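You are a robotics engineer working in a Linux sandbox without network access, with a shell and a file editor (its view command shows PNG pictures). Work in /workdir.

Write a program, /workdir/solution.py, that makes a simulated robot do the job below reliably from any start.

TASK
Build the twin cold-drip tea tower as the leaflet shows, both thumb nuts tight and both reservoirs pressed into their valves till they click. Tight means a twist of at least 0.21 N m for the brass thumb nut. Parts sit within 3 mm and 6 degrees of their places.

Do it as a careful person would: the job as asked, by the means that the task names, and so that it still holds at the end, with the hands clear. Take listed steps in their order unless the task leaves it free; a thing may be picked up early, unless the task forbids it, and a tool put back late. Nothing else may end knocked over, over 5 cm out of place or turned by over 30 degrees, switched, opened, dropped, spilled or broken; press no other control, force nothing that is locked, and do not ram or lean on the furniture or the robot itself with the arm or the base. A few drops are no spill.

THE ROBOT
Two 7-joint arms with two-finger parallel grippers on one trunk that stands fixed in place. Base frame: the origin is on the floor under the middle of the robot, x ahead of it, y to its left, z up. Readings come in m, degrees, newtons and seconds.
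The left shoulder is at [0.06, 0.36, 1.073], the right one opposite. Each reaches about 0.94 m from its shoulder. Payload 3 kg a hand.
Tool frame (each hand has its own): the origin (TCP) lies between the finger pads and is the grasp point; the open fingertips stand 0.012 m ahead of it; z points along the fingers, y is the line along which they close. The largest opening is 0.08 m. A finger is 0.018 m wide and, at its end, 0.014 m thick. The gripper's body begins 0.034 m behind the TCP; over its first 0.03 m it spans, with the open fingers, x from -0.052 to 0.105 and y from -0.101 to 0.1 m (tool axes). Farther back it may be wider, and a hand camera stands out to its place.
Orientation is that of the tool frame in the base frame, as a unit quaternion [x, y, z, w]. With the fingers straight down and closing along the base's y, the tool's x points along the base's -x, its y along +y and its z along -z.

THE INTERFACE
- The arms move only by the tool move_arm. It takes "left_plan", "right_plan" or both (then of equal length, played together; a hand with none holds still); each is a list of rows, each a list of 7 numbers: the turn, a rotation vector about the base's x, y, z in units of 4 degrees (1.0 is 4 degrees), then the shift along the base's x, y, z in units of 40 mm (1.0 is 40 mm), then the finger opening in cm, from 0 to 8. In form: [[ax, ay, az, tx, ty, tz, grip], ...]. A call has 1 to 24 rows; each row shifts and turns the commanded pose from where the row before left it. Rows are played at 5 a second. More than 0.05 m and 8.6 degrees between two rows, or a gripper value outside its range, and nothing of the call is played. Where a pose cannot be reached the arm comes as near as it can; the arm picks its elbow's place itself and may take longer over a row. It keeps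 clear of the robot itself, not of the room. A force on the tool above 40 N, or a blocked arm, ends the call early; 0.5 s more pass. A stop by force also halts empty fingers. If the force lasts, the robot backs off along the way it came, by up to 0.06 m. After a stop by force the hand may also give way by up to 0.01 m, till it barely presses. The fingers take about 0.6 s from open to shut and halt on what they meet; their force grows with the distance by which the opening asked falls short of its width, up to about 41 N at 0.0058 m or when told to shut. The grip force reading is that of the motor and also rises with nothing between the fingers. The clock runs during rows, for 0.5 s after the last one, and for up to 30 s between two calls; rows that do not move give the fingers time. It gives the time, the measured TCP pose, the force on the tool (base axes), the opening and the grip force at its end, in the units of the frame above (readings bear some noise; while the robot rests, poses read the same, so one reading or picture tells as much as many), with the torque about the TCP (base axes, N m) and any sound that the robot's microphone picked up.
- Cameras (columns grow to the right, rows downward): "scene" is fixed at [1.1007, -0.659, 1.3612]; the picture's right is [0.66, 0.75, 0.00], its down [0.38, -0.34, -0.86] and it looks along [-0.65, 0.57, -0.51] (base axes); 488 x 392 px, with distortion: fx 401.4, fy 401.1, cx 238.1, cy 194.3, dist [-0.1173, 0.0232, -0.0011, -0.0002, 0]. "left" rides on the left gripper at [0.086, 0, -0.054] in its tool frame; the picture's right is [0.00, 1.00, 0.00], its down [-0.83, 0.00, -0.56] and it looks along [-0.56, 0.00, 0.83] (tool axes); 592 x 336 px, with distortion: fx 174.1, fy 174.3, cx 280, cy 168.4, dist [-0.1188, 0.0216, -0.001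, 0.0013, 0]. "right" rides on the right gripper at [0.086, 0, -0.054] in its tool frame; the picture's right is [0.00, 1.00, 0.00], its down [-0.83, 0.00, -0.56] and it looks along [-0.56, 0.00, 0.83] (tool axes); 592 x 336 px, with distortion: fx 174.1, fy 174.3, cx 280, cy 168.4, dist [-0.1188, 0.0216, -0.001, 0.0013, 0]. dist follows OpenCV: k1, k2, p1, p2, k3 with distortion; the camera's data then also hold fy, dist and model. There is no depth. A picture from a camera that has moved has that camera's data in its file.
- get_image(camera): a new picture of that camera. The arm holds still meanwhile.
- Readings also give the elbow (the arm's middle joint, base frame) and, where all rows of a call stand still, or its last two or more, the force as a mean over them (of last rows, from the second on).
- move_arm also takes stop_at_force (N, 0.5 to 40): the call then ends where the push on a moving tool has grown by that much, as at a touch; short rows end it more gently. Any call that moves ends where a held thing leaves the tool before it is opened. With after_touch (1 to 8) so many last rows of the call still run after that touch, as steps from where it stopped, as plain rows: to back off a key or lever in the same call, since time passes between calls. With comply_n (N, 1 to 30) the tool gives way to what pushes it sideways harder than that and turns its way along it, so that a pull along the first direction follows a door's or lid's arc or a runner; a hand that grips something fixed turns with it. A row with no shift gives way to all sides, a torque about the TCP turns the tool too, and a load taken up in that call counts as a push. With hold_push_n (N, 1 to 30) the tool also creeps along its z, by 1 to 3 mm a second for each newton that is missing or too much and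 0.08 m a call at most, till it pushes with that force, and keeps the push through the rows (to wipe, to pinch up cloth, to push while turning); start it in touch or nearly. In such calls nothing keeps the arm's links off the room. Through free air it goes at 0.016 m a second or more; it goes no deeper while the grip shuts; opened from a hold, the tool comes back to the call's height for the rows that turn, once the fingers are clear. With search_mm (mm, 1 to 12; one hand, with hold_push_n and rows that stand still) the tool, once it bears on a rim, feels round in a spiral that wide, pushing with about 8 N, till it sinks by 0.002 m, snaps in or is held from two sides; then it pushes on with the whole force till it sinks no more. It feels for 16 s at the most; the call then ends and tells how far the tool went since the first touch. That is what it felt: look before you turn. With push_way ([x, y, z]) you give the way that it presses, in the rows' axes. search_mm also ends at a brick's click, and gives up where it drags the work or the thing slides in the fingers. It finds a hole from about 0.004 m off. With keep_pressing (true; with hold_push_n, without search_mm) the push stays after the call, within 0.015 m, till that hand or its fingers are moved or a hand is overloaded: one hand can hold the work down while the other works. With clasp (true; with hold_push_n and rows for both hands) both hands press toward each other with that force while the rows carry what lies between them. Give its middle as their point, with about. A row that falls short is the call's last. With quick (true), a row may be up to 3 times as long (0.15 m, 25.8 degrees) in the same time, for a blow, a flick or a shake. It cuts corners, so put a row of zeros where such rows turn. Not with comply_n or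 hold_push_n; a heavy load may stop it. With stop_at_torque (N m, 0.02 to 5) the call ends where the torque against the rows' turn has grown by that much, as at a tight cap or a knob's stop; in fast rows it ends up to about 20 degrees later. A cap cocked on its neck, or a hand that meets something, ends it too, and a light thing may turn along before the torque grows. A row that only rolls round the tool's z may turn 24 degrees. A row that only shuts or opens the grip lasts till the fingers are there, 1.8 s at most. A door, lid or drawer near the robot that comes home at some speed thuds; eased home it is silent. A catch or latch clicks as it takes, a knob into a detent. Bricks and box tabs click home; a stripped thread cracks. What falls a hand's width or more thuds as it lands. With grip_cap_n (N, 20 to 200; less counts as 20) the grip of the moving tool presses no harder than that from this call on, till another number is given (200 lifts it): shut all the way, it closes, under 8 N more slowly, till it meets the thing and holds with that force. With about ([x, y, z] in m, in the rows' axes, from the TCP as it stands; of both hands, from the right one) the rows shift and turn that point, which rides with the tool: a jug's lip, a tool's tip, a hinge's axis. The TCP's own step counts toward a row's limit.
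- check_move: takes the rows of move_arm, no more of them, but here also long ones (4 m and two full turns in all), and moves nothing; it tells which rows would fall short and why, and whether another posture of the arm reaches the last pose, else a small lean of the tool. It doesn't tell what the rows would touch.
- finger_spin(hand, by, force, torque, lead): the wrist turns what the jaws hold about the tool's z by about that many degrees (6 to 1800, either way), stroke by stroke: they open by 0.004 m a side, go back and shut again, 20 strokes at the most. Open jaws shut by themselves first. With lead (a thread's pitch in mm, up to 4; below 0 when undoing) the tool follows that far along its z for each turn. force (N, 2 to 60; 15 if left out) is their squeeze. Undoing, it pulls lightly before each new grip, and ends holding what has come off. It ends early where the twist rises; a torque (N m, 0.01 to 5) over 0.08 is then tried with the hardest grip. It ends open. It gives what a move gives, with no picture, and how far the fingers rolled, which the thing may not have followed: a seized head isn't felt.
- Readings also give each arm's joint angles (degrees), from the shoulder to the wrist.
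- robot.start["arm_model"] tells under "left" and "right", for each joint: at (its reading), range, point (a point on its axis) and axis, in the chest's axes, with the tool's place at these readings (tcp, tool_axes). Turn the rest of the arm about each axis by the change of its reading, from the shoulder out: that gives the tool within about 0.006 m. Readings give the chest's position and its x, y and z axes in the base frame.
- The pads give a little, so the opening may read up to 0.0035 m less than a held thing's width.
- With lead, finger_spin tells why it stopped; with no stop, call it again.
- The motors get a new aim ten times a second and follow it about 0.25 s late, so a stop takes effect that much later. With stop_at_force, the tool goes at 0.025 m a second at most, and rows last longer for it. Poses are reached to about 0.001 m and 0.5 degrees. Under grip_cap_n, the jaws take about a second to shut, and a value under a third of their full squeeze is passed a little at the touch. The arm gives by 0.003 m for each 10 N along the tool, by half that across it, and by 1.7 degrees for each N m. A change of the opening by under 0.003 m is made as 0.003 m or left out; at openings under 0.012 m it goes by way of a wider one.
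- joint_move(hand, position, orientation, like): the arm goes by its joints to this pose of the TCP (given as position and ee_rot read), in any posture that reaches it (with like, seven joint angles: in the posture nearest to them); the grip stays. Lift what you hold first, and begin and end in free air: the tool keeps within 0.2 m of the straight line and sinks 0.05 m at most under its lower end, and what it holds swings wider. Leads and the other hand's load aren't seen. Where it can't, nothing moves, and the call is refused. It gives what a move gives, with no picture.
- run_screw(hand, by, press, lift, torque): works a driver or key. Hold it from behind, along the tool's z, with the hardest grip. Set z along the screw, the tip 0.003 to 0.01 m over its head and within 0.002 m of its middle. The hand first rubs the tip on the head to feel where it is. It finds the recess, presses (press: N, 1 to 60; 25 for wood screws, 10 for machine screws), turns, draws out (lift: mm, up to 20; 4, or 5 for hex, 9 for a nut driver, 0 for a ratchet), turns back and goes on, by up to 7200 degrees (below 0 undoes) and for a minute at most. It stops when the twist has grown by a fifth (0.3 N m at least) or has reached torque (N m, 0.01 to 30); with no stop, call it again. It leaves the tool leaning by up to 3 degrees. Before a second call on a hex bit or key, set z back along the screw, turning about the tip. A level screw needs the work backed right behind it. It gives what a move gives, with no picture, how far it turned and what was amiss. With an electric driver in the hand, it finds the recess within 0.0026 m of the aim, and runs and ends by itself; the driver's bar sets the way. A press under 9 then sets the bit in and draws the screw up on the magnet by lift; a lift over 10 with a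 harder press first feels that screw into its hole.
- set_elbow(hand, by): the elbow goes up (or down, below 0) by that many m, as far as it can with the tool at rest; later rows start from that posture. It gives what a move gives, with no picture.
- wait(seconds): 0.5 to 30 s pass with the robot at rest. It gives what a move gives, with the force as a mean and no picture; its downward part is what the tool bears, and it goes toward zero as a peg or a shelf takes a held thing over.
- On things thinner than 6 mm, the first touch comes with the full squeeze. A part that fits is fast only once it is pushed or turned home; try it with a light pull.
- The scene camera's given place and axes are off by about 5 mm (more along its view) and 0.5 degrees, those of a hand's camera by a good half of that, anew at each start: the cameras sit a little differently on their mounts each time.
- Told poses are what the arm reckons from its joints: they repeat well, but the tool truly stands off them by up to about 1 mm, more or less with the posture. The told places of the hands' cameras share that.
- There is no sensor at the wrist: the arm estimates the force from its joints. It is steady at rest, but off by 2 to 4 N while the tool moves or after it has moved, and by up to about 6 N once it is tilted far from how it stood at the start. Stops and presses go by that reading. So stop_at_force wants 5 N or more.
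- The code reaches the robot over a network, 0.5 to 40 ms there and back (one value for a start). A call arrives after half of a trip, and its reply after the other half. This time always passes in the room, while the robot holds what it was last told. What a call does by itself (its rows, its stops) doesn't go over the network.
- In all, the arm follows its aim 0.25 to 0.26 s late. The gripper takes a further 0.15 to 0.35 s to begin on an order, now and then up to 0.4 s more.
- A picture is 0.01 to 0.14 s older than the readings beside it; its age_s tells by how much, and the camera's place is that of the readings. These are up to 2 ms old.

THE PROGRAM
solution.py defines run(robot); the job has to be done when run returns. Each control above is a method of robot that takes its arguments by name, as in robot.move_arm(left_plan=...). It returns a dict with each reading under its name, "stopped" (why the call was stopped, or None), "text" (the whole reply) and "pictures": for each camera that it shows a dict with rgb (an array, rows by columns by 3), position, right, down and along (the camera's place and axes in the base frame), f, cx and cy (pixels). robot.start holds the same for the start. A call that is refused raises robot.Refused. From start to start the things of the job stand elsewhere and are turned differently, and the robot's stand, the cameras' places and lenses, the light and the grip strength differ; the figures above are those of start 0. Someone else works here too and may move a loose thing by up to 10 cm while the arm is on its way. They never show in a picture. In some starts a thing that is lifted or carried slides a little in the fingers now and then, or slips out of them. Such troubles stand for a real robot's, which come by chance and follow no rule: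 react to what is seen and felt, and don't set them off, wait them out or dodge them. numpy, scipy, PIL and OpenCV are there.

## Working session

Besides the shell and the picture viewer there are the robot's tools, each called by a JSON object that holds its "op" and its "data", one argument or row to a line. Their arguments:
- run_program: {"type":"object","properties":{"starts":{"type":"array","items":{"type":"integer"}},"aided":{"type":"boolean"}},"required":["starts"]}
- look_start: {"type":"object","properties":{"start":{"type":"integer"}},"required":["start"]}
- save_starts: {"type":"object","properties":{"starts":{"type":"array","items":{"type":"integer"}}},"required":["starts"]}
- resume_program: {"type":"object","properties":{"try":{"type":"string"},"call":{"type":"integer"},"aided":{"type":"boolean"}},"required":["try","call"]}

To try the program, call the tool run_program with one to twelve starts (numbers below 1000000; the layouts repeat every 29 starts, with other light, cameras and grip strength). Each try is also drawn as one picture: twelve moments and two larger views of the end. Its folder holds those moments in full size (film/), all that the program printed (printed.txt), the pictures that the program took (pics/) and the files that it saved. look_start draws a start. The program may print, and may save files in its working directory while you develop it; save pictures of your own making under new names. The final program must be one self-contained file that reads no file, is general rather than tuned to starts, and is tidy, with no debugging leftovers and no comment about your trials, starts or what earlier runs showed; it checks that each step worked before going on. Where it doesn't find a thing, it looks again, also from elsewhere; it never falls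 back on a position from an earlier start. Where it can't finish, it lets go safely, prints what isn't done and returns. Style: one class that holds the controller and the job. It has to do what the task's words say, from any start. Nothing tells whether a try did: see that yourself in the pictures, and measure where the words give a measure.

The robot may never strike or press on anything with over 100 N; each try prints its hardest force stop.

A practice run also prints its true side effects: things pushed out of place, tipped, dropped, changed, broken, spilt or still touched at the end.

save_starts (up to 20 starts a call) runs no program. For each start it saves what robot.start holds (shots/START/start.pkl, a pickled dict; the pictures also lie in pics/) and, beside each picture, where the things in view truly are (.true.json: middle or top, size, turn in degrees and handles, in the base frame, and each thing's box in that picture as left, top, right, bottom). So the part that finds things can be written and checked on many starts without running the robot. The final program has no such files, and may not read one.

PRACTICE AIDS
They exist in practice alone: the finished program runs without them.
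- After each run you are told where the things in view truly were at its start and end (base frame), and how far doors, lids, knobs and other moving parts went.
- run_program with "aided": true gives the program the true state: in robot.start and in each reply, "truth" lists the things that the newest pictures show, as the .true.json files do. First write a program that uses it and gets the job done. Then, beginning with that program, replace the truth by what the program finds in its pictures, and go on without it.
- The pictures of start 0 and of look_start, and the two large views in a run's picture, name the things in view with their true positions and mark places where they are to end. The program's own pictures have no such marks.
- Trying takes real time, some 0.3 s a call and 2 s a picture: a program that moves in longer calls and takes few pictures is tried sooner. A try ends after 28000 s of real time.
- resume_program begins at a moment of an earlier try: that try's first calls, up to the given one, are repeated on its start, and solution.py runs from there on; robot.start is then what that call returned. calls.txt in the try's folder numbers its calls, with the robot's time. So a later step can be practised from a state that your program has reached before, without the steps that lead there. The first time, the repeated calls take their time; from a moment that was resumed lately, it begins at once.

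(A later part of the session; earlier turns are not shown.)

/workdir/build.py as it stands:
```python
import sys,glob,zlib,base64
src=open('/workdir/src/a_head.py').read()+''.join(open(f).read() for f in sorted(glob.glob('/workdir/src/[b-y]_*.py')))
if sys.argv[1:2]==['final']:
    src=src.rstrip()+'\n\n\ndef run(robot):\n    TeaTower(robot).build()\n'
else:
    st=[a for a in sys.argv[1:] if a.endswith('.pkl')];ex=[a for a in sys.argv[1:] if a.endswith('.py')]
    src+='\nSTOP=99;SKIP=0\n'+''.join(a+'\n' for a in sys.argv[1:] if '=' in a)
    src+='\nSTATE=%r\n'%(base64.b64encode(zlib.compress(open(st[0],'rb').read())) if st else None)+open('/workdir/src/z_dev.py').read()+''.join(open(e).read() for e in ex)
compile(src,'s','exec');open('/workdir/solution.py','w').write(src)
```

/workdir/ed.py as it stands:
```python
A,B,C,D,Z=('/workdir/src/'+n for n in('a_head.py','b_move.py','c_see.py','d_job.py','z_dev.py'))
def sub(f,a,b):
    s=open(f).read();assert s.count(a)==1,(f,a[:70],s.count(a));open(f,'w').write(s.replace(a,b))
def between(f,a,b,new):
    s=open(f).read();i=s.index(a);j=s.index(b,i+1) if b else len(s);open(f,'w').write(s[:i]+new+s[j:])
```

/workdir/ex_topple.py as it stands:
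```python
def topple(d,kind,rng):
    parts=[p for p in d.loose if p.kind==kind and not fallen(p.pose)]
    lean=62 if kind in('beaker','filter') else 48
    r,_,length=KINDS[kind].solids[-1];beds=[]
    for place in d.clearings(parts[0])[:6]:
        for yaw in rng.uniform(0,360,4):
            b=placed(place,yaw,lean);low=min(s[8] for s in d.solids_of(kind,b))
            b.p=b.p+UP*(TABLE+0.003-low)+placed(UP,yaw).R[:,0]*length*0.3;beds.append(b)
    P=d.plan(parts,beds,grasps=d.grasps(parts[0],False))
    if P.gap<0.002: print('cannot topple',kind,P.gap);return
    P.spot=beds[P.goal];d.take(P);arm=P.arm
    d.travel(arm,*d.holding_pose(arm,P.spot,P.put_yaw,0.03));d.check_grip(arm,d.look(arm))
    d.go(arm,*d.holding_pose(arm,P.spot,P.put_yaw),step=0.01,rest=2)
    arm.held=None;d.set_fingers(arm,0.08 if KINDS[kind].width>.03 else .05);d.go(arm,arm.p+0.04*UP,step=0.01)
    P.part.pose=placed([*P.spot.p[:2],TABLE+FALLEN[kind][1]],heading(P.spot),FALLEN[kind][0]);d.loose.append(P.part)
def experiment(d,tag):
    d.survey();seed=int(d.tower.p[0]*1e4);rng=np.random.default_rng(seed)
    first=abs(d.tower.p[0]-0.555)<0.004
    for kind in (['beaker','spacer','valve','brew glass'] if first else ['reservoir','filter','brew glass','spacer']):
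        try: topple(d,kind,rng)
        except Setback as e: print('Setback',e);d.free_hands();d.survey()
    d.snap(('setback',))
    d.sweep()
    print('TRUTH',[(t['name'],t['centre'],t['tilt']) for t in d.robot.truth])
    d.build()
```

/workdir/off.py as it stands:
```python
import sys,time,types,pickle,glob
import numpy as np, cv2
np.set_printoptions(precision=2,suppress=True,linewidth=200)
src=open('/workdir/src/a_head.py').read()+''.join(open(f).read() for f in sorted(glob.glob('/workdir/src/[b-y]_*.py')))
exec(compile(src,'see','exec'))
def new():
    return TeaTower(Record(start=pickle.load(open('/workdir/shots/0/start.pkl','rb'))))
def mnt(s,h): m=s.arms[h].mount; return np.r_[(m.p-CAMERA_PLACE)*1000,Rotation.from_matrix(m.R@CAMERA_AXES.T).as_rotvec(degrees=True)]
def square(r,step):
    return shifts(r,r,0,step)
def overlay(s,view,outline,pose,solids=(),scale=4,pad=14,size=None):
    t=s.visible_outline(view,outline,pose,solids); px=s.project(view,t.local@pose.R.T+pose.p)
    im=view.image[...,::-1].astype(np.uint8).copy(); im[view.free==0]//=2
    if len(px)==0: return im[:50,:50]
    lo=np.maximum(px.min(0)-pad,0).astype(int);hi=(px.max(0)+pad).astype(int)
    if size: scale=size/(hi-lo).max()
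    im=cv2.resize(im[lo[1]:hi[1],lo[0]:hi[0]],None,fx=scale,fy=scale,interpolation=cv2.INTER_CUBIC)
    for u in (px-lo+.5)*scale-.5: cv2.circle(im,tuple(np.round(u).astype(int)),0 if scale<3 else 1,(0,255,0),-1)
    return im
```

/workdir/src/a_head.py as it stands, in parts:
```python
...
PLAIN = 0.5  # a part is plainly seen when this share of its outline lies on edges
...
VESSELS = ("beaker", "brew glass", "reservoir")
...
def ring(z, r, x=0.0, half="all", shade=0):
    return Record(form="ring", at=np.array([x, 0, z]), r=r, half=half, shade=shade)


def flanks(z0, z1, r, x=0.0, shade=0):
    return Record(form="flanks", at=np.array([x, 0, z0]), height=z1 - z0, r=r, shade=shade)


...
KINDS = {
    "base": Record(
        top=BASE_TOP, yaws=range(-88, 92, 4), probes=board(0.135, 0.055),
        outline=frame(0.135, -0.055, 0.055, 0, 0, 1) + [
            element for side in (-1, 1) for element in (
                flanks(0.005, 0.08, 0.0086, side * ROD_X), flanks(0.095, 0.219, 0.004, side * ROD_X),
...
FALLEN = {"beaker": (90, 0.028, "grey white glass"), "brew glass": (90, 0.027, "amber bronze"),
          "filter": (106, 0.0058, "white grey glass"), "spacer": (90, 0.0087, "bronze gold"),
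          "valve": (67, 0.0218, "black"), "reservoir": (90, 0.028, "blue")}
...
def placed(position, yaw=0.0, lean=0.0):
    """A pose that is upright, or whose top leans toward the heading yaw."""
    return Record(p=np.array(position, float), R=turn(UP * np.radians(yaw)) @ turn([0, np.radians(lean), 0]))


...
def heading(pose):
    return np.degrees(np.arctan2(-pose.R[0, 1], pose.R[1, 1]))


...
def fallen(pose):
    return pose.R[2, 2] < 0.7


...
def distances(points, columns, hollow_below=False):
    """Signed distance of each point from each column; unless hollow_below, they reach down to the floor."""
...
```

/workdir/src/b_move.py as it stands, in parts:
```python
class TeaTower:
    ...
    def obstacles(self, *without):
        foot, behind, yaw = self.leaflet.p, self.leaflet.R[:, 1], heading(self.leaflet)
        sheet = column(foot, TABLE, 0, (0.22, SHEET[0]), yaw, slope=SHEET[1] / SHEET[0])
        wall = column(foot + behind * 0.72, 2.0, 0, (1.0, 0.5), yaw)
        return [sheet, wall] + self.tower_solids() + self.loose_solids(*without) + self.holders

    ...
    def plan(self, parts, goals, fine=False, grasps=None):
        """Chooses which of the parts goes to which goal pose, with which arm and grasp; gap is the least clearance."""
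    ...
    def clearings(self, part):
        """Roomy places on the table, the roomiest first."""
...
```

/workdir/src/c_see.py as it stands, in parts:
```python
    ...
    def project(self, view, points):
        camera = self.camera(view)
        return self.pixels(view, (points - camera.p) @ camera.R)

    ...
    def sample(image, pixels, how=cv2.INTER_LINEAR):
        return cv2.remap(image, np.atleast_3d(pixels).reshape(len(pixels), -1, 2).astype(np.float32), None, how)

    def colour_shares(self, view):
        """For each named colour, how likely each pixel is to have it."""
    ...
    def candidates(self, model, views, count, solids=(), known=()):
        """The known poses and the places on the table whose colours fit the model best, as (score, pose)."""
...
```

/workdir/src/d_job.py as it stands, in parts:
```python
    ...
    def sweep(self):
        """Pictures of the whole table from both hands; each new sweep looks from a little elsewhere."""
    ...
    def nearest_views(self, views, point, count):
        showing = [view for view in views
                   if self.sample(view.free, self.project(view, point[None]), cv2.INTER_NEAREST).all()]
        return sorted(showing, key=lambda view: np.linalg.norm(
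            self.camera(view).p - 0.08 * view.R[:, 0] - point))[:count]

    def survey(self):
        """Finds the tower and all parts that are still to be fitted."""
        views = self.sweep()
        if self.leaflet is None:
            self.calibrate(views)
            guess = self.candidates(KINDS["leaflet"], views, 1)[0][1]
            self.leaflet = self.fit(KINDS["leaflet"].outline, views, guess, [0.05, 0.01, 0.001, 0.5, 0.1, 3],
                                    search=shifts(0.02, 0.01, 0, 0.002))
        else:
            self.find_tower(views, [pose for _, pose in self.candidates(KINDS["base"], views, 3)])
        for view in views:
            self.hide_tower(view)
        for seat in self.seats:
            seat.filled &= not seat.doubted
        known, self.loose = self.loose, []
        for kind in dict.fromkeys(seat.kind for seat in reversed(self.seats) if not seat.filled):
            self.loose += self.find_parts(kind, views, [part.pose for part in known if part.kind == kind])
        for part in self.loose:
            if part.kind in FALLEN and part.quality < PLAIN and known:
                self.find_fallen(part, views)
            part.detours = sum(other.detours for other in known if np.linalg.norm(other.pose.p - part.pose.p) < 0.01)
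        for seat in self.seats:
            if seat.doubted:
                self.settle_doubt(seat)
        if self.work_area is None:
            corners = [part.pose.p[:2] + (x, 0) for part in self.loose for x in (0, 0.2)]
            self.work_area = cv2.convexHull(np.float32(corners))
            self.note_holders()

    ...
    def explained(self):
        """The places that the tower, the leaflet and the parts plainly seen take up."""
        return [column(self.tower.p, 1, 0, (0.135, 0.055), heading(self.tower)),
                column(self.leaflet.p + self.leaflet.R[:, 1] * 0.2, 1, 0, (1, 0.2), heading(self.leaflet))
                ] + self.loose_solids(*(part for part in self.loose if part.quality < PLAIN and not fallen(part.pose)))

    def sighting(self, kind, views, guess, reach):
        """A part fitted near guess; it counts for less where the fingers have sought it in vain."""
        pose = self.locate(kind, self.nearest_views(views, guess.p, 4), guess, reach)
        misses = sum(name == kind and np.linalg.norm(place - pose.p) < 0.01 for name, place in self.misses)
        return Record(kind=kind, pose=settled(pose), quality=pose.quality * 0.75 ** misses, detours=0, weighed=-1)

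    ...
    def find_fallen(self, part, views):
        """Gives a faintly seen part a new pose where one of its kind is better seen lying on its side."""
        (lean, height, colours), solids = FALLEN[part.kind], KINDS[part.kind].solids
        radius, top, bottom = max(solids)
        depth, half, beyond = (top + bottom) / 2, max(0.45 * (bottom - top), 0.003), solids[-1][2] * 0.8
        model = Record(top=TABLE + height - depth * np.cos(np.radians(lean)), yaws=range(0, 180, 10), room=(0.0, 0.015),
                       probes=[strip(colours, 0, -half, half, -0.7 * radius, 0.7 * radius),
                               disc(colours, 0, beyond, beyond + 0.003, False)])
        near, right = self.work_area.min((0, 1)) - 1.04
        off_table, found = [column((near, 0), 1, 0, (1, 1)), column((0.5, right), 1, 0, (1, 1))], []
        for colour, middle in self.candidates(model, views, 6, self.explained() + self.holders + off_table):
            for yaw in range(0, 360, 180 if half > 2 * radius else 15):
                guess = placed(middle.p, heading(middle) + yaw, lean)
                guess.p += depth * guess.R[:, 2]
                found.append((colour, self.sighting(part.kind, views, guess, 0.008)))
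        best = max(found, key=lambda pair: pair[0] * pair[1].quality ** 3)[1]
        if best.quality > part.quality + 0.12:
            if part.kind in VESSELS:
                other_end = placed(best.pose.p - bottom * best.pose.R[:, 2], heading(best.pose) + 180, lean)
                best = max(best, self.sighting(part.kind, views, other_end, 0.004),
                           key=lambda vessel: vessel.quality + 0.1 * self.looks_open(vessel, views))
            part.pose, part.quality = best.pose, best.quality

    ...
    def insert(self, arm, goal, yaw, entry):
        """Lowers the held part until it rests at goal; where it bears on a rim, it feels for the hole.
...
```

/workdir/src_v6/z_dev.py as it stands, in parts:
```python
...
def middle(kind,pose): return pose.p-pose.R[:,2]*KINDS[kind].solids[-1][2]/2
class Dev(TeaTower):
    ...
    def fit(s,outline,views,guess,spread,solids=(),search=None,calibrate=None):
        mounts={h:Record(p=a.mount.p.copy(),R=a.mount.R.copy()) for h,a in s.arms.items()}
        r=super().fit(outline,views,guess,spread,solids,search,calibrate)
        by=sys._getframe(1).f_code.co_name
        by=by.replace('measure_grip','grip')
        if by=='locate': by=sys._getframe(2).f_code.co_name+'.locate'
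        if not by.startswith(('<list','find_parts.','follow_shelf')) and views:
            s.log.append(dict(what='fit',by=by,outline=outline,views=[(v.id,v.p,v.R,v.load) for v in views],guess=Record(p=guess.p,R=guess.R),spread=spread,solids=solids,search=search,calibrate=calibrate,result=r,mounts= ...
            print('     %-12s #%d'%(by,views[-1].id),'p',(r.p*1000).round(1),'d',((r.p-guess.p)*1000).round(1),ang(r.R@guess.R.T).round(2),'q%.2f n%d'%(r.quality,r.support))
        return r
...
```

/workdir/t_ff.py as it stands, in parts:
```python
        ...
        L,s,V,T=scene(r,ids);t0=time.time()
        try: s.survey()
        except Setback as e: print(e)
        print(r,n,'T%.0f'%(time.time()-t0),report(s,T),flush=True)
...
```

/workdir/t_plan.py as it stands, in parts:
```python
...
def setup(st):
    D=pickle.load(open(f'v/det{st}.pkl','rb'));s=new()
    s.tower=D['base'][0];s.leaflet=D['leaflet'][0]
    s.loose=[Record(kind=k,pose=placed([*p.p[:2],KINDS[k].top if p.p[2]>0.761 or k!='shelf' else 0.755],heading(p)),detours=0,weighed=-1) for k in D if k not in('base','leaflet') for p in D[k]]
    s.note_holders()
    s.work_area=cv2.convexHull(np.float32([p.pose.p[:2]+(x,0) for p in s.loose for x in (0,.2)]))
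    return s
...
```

```bash
cd /workdir && export OMP_NUM_THREADS=1 && cat > /tmp/e3.py <<'EOF'
import sys;sys.path.insert(0,'/workdir')
from ed import *
between(D,'''            if part.kind in VESSELS:
''','''    def note_holders''','''            part.pose, part.quality = best.pose, best.quality

''')
between(A,'''    if not fallen(pose):
        return KINDS[kind].outline
''','''def attitude''','''    if not fallen(pose):
        return KINDS[kind].outline
    sides = [[flanks(-bottom, -top, r), ring(-top, r, half="top"), ring(-bottom, r, half="bottom")]
             for r, top, bottom in KINDS[kind].solids]
    if kind in VESSELS:
        sides[0] = KINDS[kind].outline
    return sum(sides, [])


''')
EOF
python /tmp/e3.py; (timeout 550 python t_ff.py 026_start63 > /tmp/f1.txt 2>&1 &  timeout 550 python t_ff.py 026_start37 021_start36 > /tmp/f2.txt 2>&1; wait); cat /tmp/f1.txt /tmp/f2.txt | sed -E 's/(valve|spacer|filter)~[^|]*\|[^|]*\| //g'
```

```text
026_start63 0 T11 brew glass(556,42|0) q0.42 d3 t0
026_start63 1 T31 brew glass~(465,-242|156) q0.57 d26 t90 | beaker~(774,-235|-119) q0.66 d3 t90
026_start63 2 T32 brew glass~(441,-231|-24) q0.56 d1 t90 | beaker~(774,-235|-119) q0.65 d2 t90
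026_start63 3 T39 brew glass~(466,-242|157) q0.52 d27 t90 | beaker~(774,-235|-119) q0.66 d2 t90 | beaker~(314,-231|-180) q0.43 d19 t0
026_start63 4 T37 brew glass~(441,-231|-24) q0.56 d1 t90 | beaker~(774,-235|-119) q0.65 d2 t90 | beaker~(318,-232|-179) q0.59 d16 t0
026_start63 5 T39 brew glass~(442,-230|-26) q0.52 d1 t90 | beaker~(774,-236|-118) q0.63 d2 t90
026_start63 6 T39 reservoir(557,42|0) q0.42 d-1 t0 | brew glass~(442,-231|-23) q0.51 d1 t90 | beaker~(774,-236|-119) q0.67 d2 t90
026_start63 7 T40 brew glass~(441,-231|-24) q0.59 d1 t90 | beaker~(774,-235|-119) q0.66 d3 t90
026_start63 8 T39 brew glass~(441,-231|-23) q0.57 d1 t90 | beaker~(775,-236|-119) q0.64 d2 t90
026_start63 9 T40 brew glass~(467,-242|157) q0.55 d27 t90 | beaker~(775,-236|-119) q0.68 d2 t90
026_start63 10 T40 brew glass~(441,-231|-24) q0.62 d1 t90 | beaker~(774,-235|-120) q0.65 d2 t90
026_start63 11 T33 brew glass~(441,-231|-26) q0.54 d1 t90 | beaker~(775,-236|-119) q0.65 d2 t90
026_start37 0 T11 
026_start37 1 T33 reservoir~(772,153|-178) q0.65 d-1 t0 | brew glass~(796,70|159) q0.62 d2 t90
026_start37 2 T34 reservoir~(771,153|-178) q0.54 d-1 t0 | brew glass~(796,70|157) q0.61 d2 t90
026_start37 3 T33 reservoir~(771,152|-177) q0.63 d-1 t0 | brew glass~(796,69|157) q0.60 d2 t90
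026_start37 4 T33 reservoir~(771,153|-178) q0.67 d-1 t0 | brew glass~(796,70|159) q0.60 d2 t90
026_start37 5 T33 reservoir~(771,153|-179) q0.62 d-1 t0 | brew glass~(795,69|160) q0.55 d2 t90
026_start37 6 T33 reservoir~(771,152|-176) q0.61 d-1 t0 | brew glass~(796,69|157) q0.60 d2 t90
026_start37 7 T33 reservoir~(771,153|-178) q0.65 d-1 t0 | brew glass~(795,69|159) q0.56 d2 t90
026_start37 8 T33 reservoir~(771,153|-179) q0.60 d-1 t0 | brew glass~(795,69|159) q0.56 d2 t90
026_start37 9 T34 reservoir~(772,152|-179) q0.64 d-1 t0 | brew glass~(796,69|157) q0.60 d2 t90
021_start36 0 T11 
021_start36 1 T12 
021_start36 2 T18 beaker~(965,-156|153) q0.72 d1 t90
021_start36 3 T18 beaker~(964,-155|152) q0.74 d1 t90
021_start36 4 T18 beaker~(965,-155|153) q0.76 d1 t90
021_start36 5 T18 beaker~(964,-155|153) q0.81 d1 t90
021_start36 6 T18 beaker~(965,-156|153) q0.71 d1 t90
021_start36 7 T18 beaker~(965,-155|153) q0.72 d0 t90
021_start36 8 T18 beaker~(965,-155|-26) q0.74 d1 t90
```

```bash
cd /workdir && export OMP_NUM_THREADS=1 && cat > /tmp/e4.py <<'EOF'
import sys;sys.path.insert(0,'/workdir')
from ed import *
between(D,'''        for colour, middle in self.candidates(model, views, 6, self.explained() + self.holders + off_table):
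''','''    def note_holders''','''        for _, middle in self.candidates(model, views, 6, self.explained() + self.holders + off_table):
            for yaw in range(0, 360, 180 if half > 2 * radius else 15):
                guess = placed(middle.p, heading(middle) + yaw, lean)
                guess.p += depth * guess.R[:, 2]
                found.append(self.sighting(part.kind, views, guess, 0.008))
        best = max(found, key=lambda other: other.quality * self.colour_along(other, views, colours))
        if best.quality > max(1.4 * part.quality, 0.42):
            part.pose, part.quality = best.pose, best.quality

    def colour_along(self, part, views, colours):
        """The share of a fallen part's axis that shows these colours."""
        depths = np.linspace(0.003, KINDS[part.kind].solids[-1][2] - 0.003, 20)
        axis, views = part.pose.p - np.outer(depths, part.pose.R[:, 2]), self.nearest_views(views, part.pose.p, 3)
        return sum(self.sample(np.float32(self.colour_shares(view)[name]), self.project(view, axis)).mean()
                   for view in views for name in colours.split()) / 3

''')
sub(D,'''        for part in self.loose:
            if part.kind in FALLEN and part.quality < PLAIN and known:''','''        for part in sorted(self.loose, key=lambda part: part.quality):
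            if part.kind in FALLEN and part.quality < PLAIN and known:''')
s=open('t_ff.py').read()
if 'was ' not in s:
    s=s.replace("        try: s.survey()\n","        ff=s.find_fallen\n        def f2(p,v):\n            q=p.quality;ff(p,v);print('   ',p.kind,'was %.2f now %.2f'%(q,p.quality),end=';')\n        s.find_fallen=f2\n        try: s.survey()\n");open('t_ff.py','w').write(s)
EOF
python /tmp/e4.py; (timeout 570 python t_ff.py 026_start63 > /tmp/f1.txt 2>&1 &  timeout 570 python t_ff.py 026_start37 023_start63 023_start37 > /tmp/f2.txt 2>&1; wait); cat /tmp/f1.txt /tmp/f2.txt 
```

```text
026_start63 0 T11 brew glass(556,42|0) q0.42 d3 t0
    valve was 0.23 now 0.52;    beaker was 0.26 now 0.66;    brew glass was 0.31 now 0.58;    spacer was 0.40 now 0.74;026_start63 1 T34 valve~(874,220|-170) q0.52 d2 t67 | spacer~(863,53|133) q0.74 d3 t90 | brew glass~(465,-242|156) q0.58 d26 t90 | beaker~(774,-235|-119) q0.66 d3 t90
    valve was 0.23 now 0.51;    brew glass was 0.26 now 0.51;    beaker was 0.27 now 0.65;    spacer was 0.38 now 0.65;026_start63 2 T34 valve~(873,220|-171) q0.51 d1 t67 | spacer~(861,49|133) q0.65 d4 t90 | brew glass~(441,-230|-26) q0.51 d1 t90 | beaker~(774,-235|-119) q0.65 d2 t90
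    valve was 0.20 now 0.51;    beaker was 0.25 now 0.68;    brew glass was 0.30 now 0.48;    spacer was 0.32 now 0.58;    beaker was 0.46 now 0.46;026_start63 3 T42 valve~(873,222|-165) q0.51 d2 t67 | spacer~(862,49|-48) q0.58 d3 t90 | brew glass~(442,-230|-28) q0.48 d1 t90 | beaker~(774,-235|-120) q0.68 d2 t90
    beaker was 0.25 now 0.65;    valve was 0.28 now 0.54;    brew glass was 0.29 now 0.57;    spacer was 0.37 now 0.79;    beaker was 0.48 now 0.48;026_start63 4 T41 valve~(874,220|-170) q0.54 d2 t67 | spacer~(863,53|133) q0.79 d3 t90 | brew glass~(441,-231|-25) q0.57 d1 t90 | beaker~(774,-235|-119) q0.65 d2 t90
    valve was 0.21 now 0.48;    brew glass was 0.24 now 0.51;    beaker was 0.27 now 0.63;    spacer was 0.38 now 0.65;    reservoir was 0.48 now 0.48;026_start63 5 T43 valve~(873,220|-168) q0.48 d1 t67 | spacer~(866,50|-47) q0.65 d5 t90 | brew glass~(442,-229|-27) q0.51 d2 t90 | beaker~(774,-236|-118) q0.63 d2 t90
    beaker was 0.22 now 0.68;    valve was 0.23 now 0.53;    brew glass was 0.25 now 0.47;    spacer was 0.31 now 0.61;    reservoir was 0.42 now 0.42;026_start63 6 T44 reservoir(557,42|0) q0.42 d-1 t0 | valve~(873,220|-170) q0.53 d1 t67 | spacer~(860,49|-48) q0.61 d5 t90 | brew glass~(442,-230|-29) q0.47 d2 t90 | beaker~(774,-235|-119) q0.68 d2 t90
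    valve was 0.26 now 0.54;    beaker was 0.26 now 0.68;    spacer was 0.27 now 0.79;    brew glass was 0.32 now 0.60;    reservoir was 0.47 now 0.47;026_start63 7 T44 valve~(874,220|-172) q0.54 d1 t67 | spacer~(863,53|133) q0.79 d3 t90 | brew glass~(441,-231|-24) q0.60 d1 t90 | beaker~(774,-235|-118) q0.68 d3 t90
    valve was 0.21 now 0.49;    brew glass was 0.22 now 0.54;    beaker was 0.33 now 0.64;    spacer was 0.36 now 0.67;    reservoir was 0.49 now 0.49;026_start63 8 T44 valve~(873,220|-167) q0.49 d1 t67 | spacer~(866,50|-47) q0.67 d4 t90 | brew glass~(442,-230|-26) q0.54 d1 t90 | beaker~(775,-236|-119) q0.64 d2 t90
    valve was 0.20 now 0.52;    beaker was 0.27 now 0.68;    brew glass was 0.29 now 0.49;    spacer was 0.31 now 0.64;    reservoir was 0.46 now 0.46;026_start63 9 T43 valve~(873,221|-168) q0.52 d1 t67 | spacer~(865,51|-47) q0.64 d3 t90 | brew glass~(442,-230|-27) q0.49 d2 t90 | beaker~(775,-236|-119) q0.68 d2 t90
    beaker was 0.24 now 0.65;    brew glass was 0.26 now 0.62;    valve was 0.30 now 0.52;    spacer was 0.38 now 0.78;    reservoir was 0.45 now 0.45;026_start63 10 T42 valve~(874,220|-169) q0.52 d2 t67 | spacer~(864,52|133) q0.78 d3 t90 | brew glass~(441,-231|-24) q0.62 d1 t90 | beaker~(774,-235|-119) q0.65 d3 t90
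    valve was 0.21 now 0.53;    brew glass was 0.27 now 0.54;    beaker was 0.29 now 0.66;    spacer was 0.37 now 0.71;026_start63 11 T34 valve~(873,220|-169) q0.53 d1 t67 | spacer~(866,50|-47) q0.71 d4 t90 | brew glass~(441,-231|-26) q0.54 d1 t90 | beaker~(774,-236|-119) q0.66 d2 t90
026_start37 0 T11 
    reservoir was 0.28 now 0.66;    brew glass was 0.29 now 0.62;    filter was 0.29 now 0.73;    spacer was 0.41 now 0.72;026_start37 1 T37 reservoir~(772,153|-178) q0.66 d-1 t0 | spacer~(340,2|101) q0.72 d1 t90 | filter~(842,-229|-113) q0.73 d2 t106 | brew glass~(796,70|159) q0.62 d2 t90
    reservoir was 0.22 now 0.56;    filter was 0.35 now 0.67;    brew glass was 0.36 now 0.63;    spacer was 0.36 now 0.56;026_start37 2 T37 reservoir~(771,153|180) q0.56 d-1 t0 | spacer~(334,1|-79) q0.56 d6 t90 | filter~(841,-230|-114) q0.67 d2 t106 | brew glass~(796,70|158) q0.63 d2 t90
    filter was 0.20 now 0.67;    reservoir was 0.25 now 0.63;    brew glass was 0.33 now 0.60;    spacer was 0.43 now 0.85;026_start37 3 T36 reservoir~(771,152|-177) q0.63 d-1 t0 | spacer~(778,239|60) q0.85 d2 t90 | filter~(841,-229|-113) q0.67 d2 t106 | brew glass~(796,69|157) q0.60 d2 t90
    filter was 0.21 now 0.71;    brew glass was 0.28 now 0.60;    reservoir was 0.29 now 0.64;    spacer was 0.35 now 0.79;026_start37 4 T36 reservoir~(771,154|-178) q0.64 d-1 t0 | spacer~(778,239|-120) q0.79 d2 t90 | filter~(842,-228|-112) q0.71 d2 t106 | brew glass~(796,70|159) q0.60 d2 t90
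    reservoir was 0.23 now 0.67;    filter was 0.29 now 0.66;    brew glass was 0.33 now 0.55;    spacer was 0.35 now 0.88;026_start37 5 T37 reservoir~(772,153|180) q0.67 d-1 t0 | spacer~(778,239|60) q0.88 d2 t90 | filter~(841,-229|-114) q0.66 d2 t106 | brew glass~(795,69|160) q0.55 d2 t90
    reservoir was 0.25 now 0.61;    filter was 0.26 now 0.67;    spacer was 0.31 now 0.84;    brew glass was 0.33 now 0.60;026_start37 6 T37 reservoir~(771,152|-176) q0.61 d-1 t0 | spacer~(778,239|59) q0.84 d2 t90 | filter~(841,-229|-113) q0.67 d2 t106 | brew glass~(796,69|157) q0.60 d2 t90
    filter was 0.21 now 0.76;    reservoir was 0.28 now 0.65;    brew glass was 0.31 now 0.52;    spacer was 0.38 now 0.81;026_start37 7 T38 reservoir~(771,153|-178) q0.65 d-1 t0 | spacer~(778,239|-120) q0.81 d2 t90 | filter~(842,-229|-112) q0.76 d1 t106 | brew glass~(796,69|155) q0.52 d1 t90
    filter was 0.25 now 0.64;    reservoir was 0.29 now 0.60;    brew glass was 0.33 now 0.56;    spacer was 0.35 now 0.86;026_start37 8 T38 reservoir~(771,153|-179) q0.60 d-1 t0 | spacer~(778,239|-120) q0.86 d2 t90 | filter~(842,-230|-112) q0.64 d2 t106 | brew glass~(795,69|159) q0.56 d2 t90
    filter was 0.26 now 0.71;    reservoir was 0.26 now 0.64;    brew glass was 0.33 now 0.60;    spacer was 0.48 now 0.79;026_start37 9 T39 reservoir~(772,152|-179) q0.64 d-1 t0 | spacer~(338,-159|-179) q0.79 d3 t90 | filter~(841,-230|-114) q0.71 d2 t106 | brew glass~(796,69|157) q0.60 d2 t90
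023_start63 0 T11 
    brew glass was 0.25 now 0.48;    valve was 0.30 now 0.51;    spacer was 0.39 now 0.87;    beaker was 0.47 now 0.47;023_start63 1 T33 valve~(868,223|-138) q0.51 d1 t67 | spacer~(857,138|20) q0.87 d3 t90 | brew glass~(842,63|-45) q0.48 d28 t90
    valve was 0.25 now 0.25;    brew glass was 0.26 now 0.47;    spacer was 0.38 now 0.80;023_start63 2 T26 valve(186,-334|0) q0.25 d709 t0 | spacer~(856,139|-161) q0.80 d2 t90 | brew glass~(861,45|137) q0.47 d1 t90
023_start37 0 T11 
    reservoir was 0.26 now 0.62;    brew glass was 0.29 now 0.59;    filter was 0.31 now 0.70;    spacer was 0.32 now 0.73;023_start37 1 T37 reservoir~(771,153|-179) q0.62 d-1 t0 | spacer~(341,-1|100) q0.73 d1 t90 | filter~(842,-164|-114) q0.70 d2 t106 | brew glass~(797,70|156) q0.59 d1 t90
    reservoir was 0.25 now 0.60;    spacer was 0.29 now 0.57;    brew glass was 0.35 now 0.58;    filter was 0.36 now 0.36;023_start37 2 T37 reservoir~(770,154|-179) q0.60 d-1 t0 | spacer~(336,-2|-80) q0.57 d6 t90 | filter(287,-226|-0) q0.36 d561 t106 | brew glass~(796,70|157) q0.58 d2 t90
```

```bash
cd /workdir && export OMP_NUM_THREADS=1 && python - <<'EOF'
from ed import *
sub(D,"other.quality * self.colour_along","other.quality ** 2 * self.colour_along")
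EOF
cat t_fall.py; cat t_plan.py | head -60
```

```text
from t_plan import *
rng=np.random.default_rng(int(sys.argv[1]))
def lay(s,part):
    lean,h,_=FALLEN[part.kind];L=KINDS[part.kind].solids[-1][2];ob=s.obstacles(part)
    for _ in range(1000):
        yaw=rng.uniform(-180,180);c=np.r_[part.pose.p[:2]+rng.normal(0,0.05,2),TABLE]
        pose=placed(c+placed(UP,yaw).R@(L/2,0,h),yaw,lean)
        pts=np.array([pose.p-pose.R[:,2]*t for t in np.linspace(0.01,L-.01,5)]);pts[:,2]=0.745
        if distances(pts,ob).min()>max(x[0] for x in KINDS[part.kind].solids) and c[1]>-0.26 and c[0]>0.25: part.pose=pose;return
for _ in range(int(sys.argv[2])):
    st=rng.integers(29);s=setup(st);kind=rng.choice(list(FALLEN)+['beaker','brew glass']);step=[x.step for x in s.seats if x.kind==kind][0]
    for x in s.seats: x.filled=x.step<step
    s.loose=[p for p in s.loose if any(x.kind==p.kind and not x.filled for x in s.seats)]
    for p in s.loose: p.weighed=99
    two=[p for p in s.loose if p.kind==kind];k=rng.integers(2);part=two[k];s.loose=[p for p in s.loose if p is not two[1-k]];s.open_seats()[rng.integers(2)].filled=True
    lay(s,part);line='L%d %s at %s yaw %.0f:'%(st,kind,(part.pose.p[:2]*1e3).round(),heading(part.pose));t0=time.time()
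    for _ in range(4):
        try: P=s.next_plan(s.open_seats())
        except Setback as e: line+=' FAIL room %.0f'%(1e3*s.room_to_take(part));break
        line+=' [%s %s t%d g%.0f -> %s]'%(P.part.kind[:4],P.arm.hand[0],P.grasp.tilt,P.gap*1e3,'seat' if P.spot is None else '%s %s'%((P.spot.p[:2]*1e3).round(),'bed %.0f'%heading(P.spot) if fallen(P.spot) else 'up'))
        if P.spot is None: break
        P.part.pose=P.spot;P.part.detours+=1
    print(line,'T%.0f'%(time.time()-t0),flush=True)
from off import *
def setup(st):
    D=pickle.load(open(f'v/det{st}.pkl','rb'));s=new()
    s.tower=D['base'][0];s.leaflet=D['leaflet'][0]
    s.loose=[Record(kind=k,pose=placed([*p.p[:2],KINDS[k].top if p.p[2]>0.761 or k!='shelf' else 0.755],heading(p)),detours=0,weighed=-1) for k in D if k not in('base','leaflet') for p in D[k]]
    s.note_holders()
    s.work_area=cv2.convexHull(np.float32([p.pose.p[:2]+(x,0) for p in s.loose for x in (0,.2)]))
    return s
def why(s,P,goal):
    k=P.part.kind;ob=s.obstacles(P.part);out=[]
    for i in (0,1):
        pos,ang=s.tool_pose(k,[P.part.pose,goal][i],P.grasp,[P.take_yaw,P.put_yaw][i],i==0)
        import off;rec=[];d0=off.distances
        def d(*a):
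            r=d0(*a);rec.append((a,r));return r
        off.distances=d;g=s.strain(P.arm,pos,ang,[P.grasp.opening,KINDS[k].width+.01][i],ob,[])[1];off.distances=d0
        (pts,cols),r=rec[0];rad=np.r_[s.hand_spheres(P.arm,.05)[:,3],[.058]*15];r=r-rad[:,None];a,b=np.unravel_index(r.argmin(),r.shape)
        out.append((g,' <%s %s yaw%.0f pt%s ob%d%s>'%('TP'[i],(P.part.pose.p[:2]*1000).round(),ang[0],((pts[a]-pos)@attitude(ang)*1000).round(),b,(np.array(cols[b])[[0,1,6,7]]*1000).round())))
    return min(out)[1]
def rehearse(s):
    line='';ok=True
    while not all(x.filled for x in s.seats):
        step=min(x.step for x in s.seats if not x.filled);seats=[x for x in s.seats if x.step==step and not x.filled]
        try: P=s.next_plan(seats)
        except Setback as e:
            ok=False;P=s.plan([p for p in s.loose if p.kind==seats[0].kind],[s.seat_pose(x) for x in seats]);line+=' FAIL'
            if P.cost==np.inf: return line+' %s NONE'%seats[0].kind
        g=P.grasp;k=P.part.kind
        if P.spot is not None:
            line+=' [@%d %s:%s,t%d,g%.0f %s->%s]'%(step,k[:4],P.arm.hand[0],g.tilt,P.gap*1e3,(P.part.pose.p[:2]*1e3).round(),(P.spot.p[:2]*1e3).round());P.part.pose=P.spot;P.part.detours+=1;pass;continue
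        if P.gap<0.002: line+=why(s,P,s.seat_pose(seats[P.goal]))
        if P.gap<0.003 or abs(g.tilt)>32 or k=='shelf' or (k=='nut' and g.tilt):
            line+=' %s:%s,t%d%s%s,g%.0f'%(k[:4],P.arm.hand[0],g.tilt,',a%.0f,s%.0f,r%d'%(g.along*1e3,g.aside*1e3,g.roll) if k=='shelf' else '',' shallow'*(g.depth!=KINDS[k].depth),P.gap*1000)
        seats[P.goal].filled=True;s.loose=[p for p in s.loose if p is not P.part]
        for a in s.arms.values(): a.parked=a is not P.arm
    return line
if __name__=='__main__':
  for st in map(int,sys.argv[1:]):
    t0=time.time();print(st,rehearse(setup(st)),'T%.0f'%(time.time()-t0),flush=True)
```

```bash
cd /workdir && export OMP_NUM_THREADS=1 && (timeout 280 python t_fall.py 1 40 > /tmp/f1.txt 2>&1 &  timeout 280 python t_fall.py 2 40 > /tmp/f2.txt 2>&1; wait); cat /tmp/f1.txt /tmp/f2.txt | sort -k2,2 | cut -c1-220
```

```text
L1 beaker at [ 750. -270.] yaw -110: [beak r t-48 g15 -> [ 860. -240.] up] [beak r t-8 g5 -> seat] T2
L10 beaker at [ 485. -136.] yaw 59: [beak r t-90 g6 -> [ 729. -111.] bed -160] [beak r t-53 g6 -> seat] T18
L18 beaker at [900.  15.] yaw 60: FAIL room -inf T5
L24 beaker at [ 693. -156.] yaw 45: [beak r t-100 g6 -> [ 705. -221.] bed -40] [beak r t58 g6 -> seat] T20
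L25 beaker at [ 259. -126.] yaw -158: [beak l t-48 g11 -> seat] T0
L28 beaker at [856.  41.] yaw 11: FAIL room -4 T11
L8 beaker at [ 300. -175.] yaw 5: [beak l t90 g6 -> [794. 172.] bed 100] [beak l t-38 g12 -> seat] T37
L14 brew glass at [665.   2.] yaw -170: FAIL room -16 T22
L15 brew glass at [565. 110.] yaw -162: FAIL room -3 T16
L27 brew glass at [751. -41.] yaw -35: FAIL room -12 T18
L27 brew glass at [829.  45.] yaw -60: FAIL room -2 T9
L28 brew glass at [446. 149.] yaw -168: [brew l t-90 g10 -> [541. 160.] bed -0] [brew l t-53 g4 -> seat] T20
L3 brew glass at [448. 119.] yaw 174: [brew l t90 g6 -> [460. 136.] bed 60] [brew l t-53 g7 -> seat] T19
L16 filter at [ 754. -142.] yaw 61: FAIL room 1 T8
L17 filter at [ 514. -168.] yaw -13: FAIL room -17 T18
L20 filter at [ 432. -157.] yaw 33: FAIL room -1 T16
L24 filter at [803.  59.] yaw 82: [filt l t-58 g2 -> seat] T0
L24 filter at [823. -91.] yaw -56: FAIL room -inf T5
L26 filter at [ 597. -149.] yaw -167: [nut r t-8 g8 -> [ 740. -160.] up] FAIL room 18 T72
L26 filter at [ 739. -160.] yaw -8: [rese r t24 g16 -> [677. 114.] up] FAIL room 25 T47
L0 reservoir at [ 313. -164.] yaw 173: [rese l t63 g11 -> seat] T0
L1 reservoir at [ 319. -176.] yaw 0: [rese r t-80 g6 -> [ 660. -220.] bed -0] [rese r t-53 g14 -> seat] T38
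L13 reservoir at [ 253. -130.] yaw 137: [rese l t63 g2 -> seat] T0
L27 reservoir at [ 830. -183.] yaw 3: [rese r t-90 g9 -> [ 620. -240.] bed -0] [rese r t-43 g18 -> seat] T33
L4 reservoir at [ 260. -173.] yaw 121: [rese l t63 g3 -> seat] T0
L5 reservoir at [ 264. -157.] yaw 149: [rese l t63 g11 -> seat] T0
L10 spacer at [923. 155.] yaw 70: FAIL room -inf T4
L12 spacer at [733. -28.] yaw -154: FAIL room -25 T20
L2 spacer at [762. -91.] yaw -85: [spac l t130 g4 -> [808. 225.] bed 80] [spac l t-63 g10 -> seat] T31
L21 spacer at [759. -12.] yaw 90: [spac l t63 g4 -> seat] T0
L1 valve at [447. 116.] yaw 122: [valv l t58 g4 -> seat] T0
L13 valve at [725. 146.] yaw 90: [valv l t58 g2 -> seat] T1
L22 valve at [407.  44.] yaw 48: [lid r t-16 g18 -> [ 860. -200.] up] [valv l t58 g1 -> [640.  37.] up] [valv l t-8 g5 -> seat] T33
L22 valve at [428. 129.] yaw -61: [valv l t-53 g4 -> seat] T0
L4 valve at [750. -59.] yaw -34: FAIL room -21 T20
```

```bash
cd /workdir && export OMP_NUM_THREADS=1 && python - <<'EOF'
from t_plan import *
for st in (10,14,1,7,15,18,22,25,26,27,20):
    s=setup(st);p=[p for p in s.loose if p.kind=='beaker'][0]
    print(st,(s.tower.p*1e3).round(),[((c[:2]*1e3).round().tolist(),round(1e3*float(distances(c[None]+[0,0,.001],s.obstacles(p)).min()))) for c in s.clearings(p)])
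EOF
```

```text
10 [592.  10. 766.] [([860.0, 260.0], 85), ([400.0, -100.0], 69), ([440.0, 220.0], 68), ([860.0, 40.0], 56)]
14 [511. -66. 766.] [([860.0, -200.0], 157), ([860.0, -120.0], 128), ([860.0, 80.0], 121), ([860.0, 180.0], 104), ([800.0, -200.0], 102), ([860.0, 0.0], 87), ([800.0, -100.0], 77), ([820.0, 240.0], 72), ([420.0, 160.0], 67), ([800.0, 100.0], 62)]
1 [509. -63. 766.] [([860.0, 180.0], 116), ([860.0, 100.0], 110), ([860.0, 20.0], 95), ([860.0, -80.0], 94), ([860.0, -180.0], 87), ([820.0, 240.0], 79), ([400.0, 160.0], 77), ([800.0, 120.0], 62), ([840.0, -240.0], 52), ([300.0, -180.0], 51)]
7 [524. -53. 766.] [([760.0, 160.0], 80), ([800.0, 240.0], 80), ([860.0, -100.0], 74), ([420.0, -200.0], 61), ([560.0, 140.0], 58), ([800.0, -100.0], 57), ([740.0, -200.0], 56), ([700.0, 140.0], 54), ([500.0, 140.0], 54), ([340.0, -20.0], 46)]
15 [522. -69. 766.] [([860.0, -220.0], 117), ([860.0, -160.0], 84), ([800.0, -220.0], 82), ([740.0, -220.0], 72), ([740.0, 140.0], 60), ([840.0, -100.0], 58), ([480.0, 140.0], 56), ([360.0, 100.0], 54), ([480.0, -180.0], 52), ([540.0, 140.0], 51)]
18 [573. -11. 767.] [([340.0, -100.0], 91), ([860.0, 260.0], 79), ([860.0, 180.0], 74), ([720.0, -160.0], 68), ([460.0, 200.0], 62), ([860.0, -100.0], 62), ([800.0, 40.0], 51), ([400.0, -100.0], 49), ([700.0, -100.0], 46), ([380.0, 220.0], 45)]
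22 [494. -74. 765.] [([840.0, 180.0], 144), ([860.0, -200.0], 137), ([800.0, -220.0], 123), ([860.0, 120.0], 119), ([740.0, -220.0], 91), ([640.0, -220.0], 88), ([780.0, 180.0], 85), ([840.0, -140.0], 79), ([800.0, 120.0], 73), ([780.0, -160.0], 69)]
25 [494. -34. 767.] [([840.0, 240.0], 136), ([780.0, 220.0], 94), ([340.0, 160.0], 83), ([860.0, 180.0], 81), ([860.0, -60.0], 80), ([760.0, 280.0], 67), ([320.0, -140.0], 66), ([800.0, 160.0], 60), ([860.0, -140.0], 52), ([360.0, 100.0], 52)]
26 [561.  -5. 766.] [([860.0, 20.0], 99), ([860.0, 140.0], 67), ([460.0, -120.0], 65), ([520.0, -120.0], 62), ([860.0, 240.0], 59), ([800.0, 20.0], 54), ([840.0, 80.0], 47), ([860.0, -120.0], 46)]
27 [501. -69. 765.] [([760.0, -240.0], 108), ([860.0, 220.0], 92), ([860.0, 120.0], 90), ([700.0, -240.0], 85), ([860.0, 20.0], 85), ([820.0, -240.0], 76), ([420.0, 180.0], 75), ([500.0, -220.0], 72), ([860.0, -60.0], 66), ([780.0, -180.0], 58)]
20 [526. -71. 766.] [([860.0, 60.0], 138), ([620.0, -240.0], 109), ([860.0, 140.0], 108), ([860.0, 220.0], 108), ([300.0, 80.0], 97), ([860.0, -20.0], 93), ([800.0, 80.0], 80), ([700.0, -240.0], 73), ([320.0, 20.0], 71), ([800.0, 0.0], 71)]
```

```bash
cd /workdir && python - <<'EOF'
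s=open('ex_topple.py').read()
s=s.replace("for place in d.clearings(parts[0])[:6]:","for place in [c for c in d.clearings(parts[0]) if c[0]<0.75 and c[1]>-0.23][:3]:")
s=s.replace("rng.uniform(0,360,4)","rng.uniform(0,360,6)")
s=s.replace("first=abs(d.tower.p[0]-0.555)<0.004","first=d.tower.p[0]>0.55")
s=s.replace("['beaker','spacer','valve','brew glass'] if first else ['reservoir','filter','brew glass','spacer']","['beaker','spacer'] if first else ['brew glass','reservoir']")
s=s.replace("    d.sweep()\n    print('TRUTH',[(t['name'],t['centre'],t['tilt']) for t in d.robot.truth])\n","")
s=s.replace("    P=d.plan(parts,beds,grasps","    if not beds: print('no bed',kind);return\n    P=d.plan(parts,beds,grasps")
open('ex_topple.py','w').write(s)
EOF
sed -i "s/if not by.startswith(('<list','find_parts.','follow_shelf')) and views:/if not by.startswith(('<list','find_parts.','follow_shelf','sighting')) and views:/" src/z_dev.py
export OMP_NUM_THREADS=1; python - <<'EOF'
from t_plan import *
exec(open('ex_topple.py').read())
for st,kinds in ((18,['beaker','spacer']),(20,['brew glass','reservoir']),(27,['brew glass','reservoir']),(22,['brew glass','reservoir']),(15,['brew glass','reservoir'])):
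    d=setup(st);rng=np.random.default_rng(1)
    for n in ('take','travel','check_grip','look','go','set_fingers'): setattr(d,n,lambda *a,**k:None)
    d.holding_pose=lambda *a:(0,0)
    for k in kinds:
        n=len(d.loose);topple(d,k,rng)
        if len(d.loose)>n: d.loose.pop()
    print(st,[(p.kind,(p.pose.p*1e3).round(),round(heading(p.pose))) for p in d.loose if fallen(p.pose)])
EOF
```

```text
18 [('beaker', array([ 729., -177.,  768.]), -62), ('spacer', array([ 424., -114.,  749.]), -30)]
20 [('brew glass', array([315.,  99., 767.]), 52), ('reservoir', array([ 584., -223.,  768.]), -7)]
27 [('brew glass', array([443., 172., 767.]), -18), ('reservoir', array([ 537., -186.,  768.]), -165)]
22 [('brew glass', array([ 763., -228.,  767.]), -18), ('reservoir', array([301., 116., 768.]), -89)]
15 [('brew glass', array([718., 151., 767.]), 152), ('reservoir', array([ 501., -192.,  768.]), -30)]
```

```bash
cd /workdir && python build.py ex_topple.py
```

```text
(no output)
```

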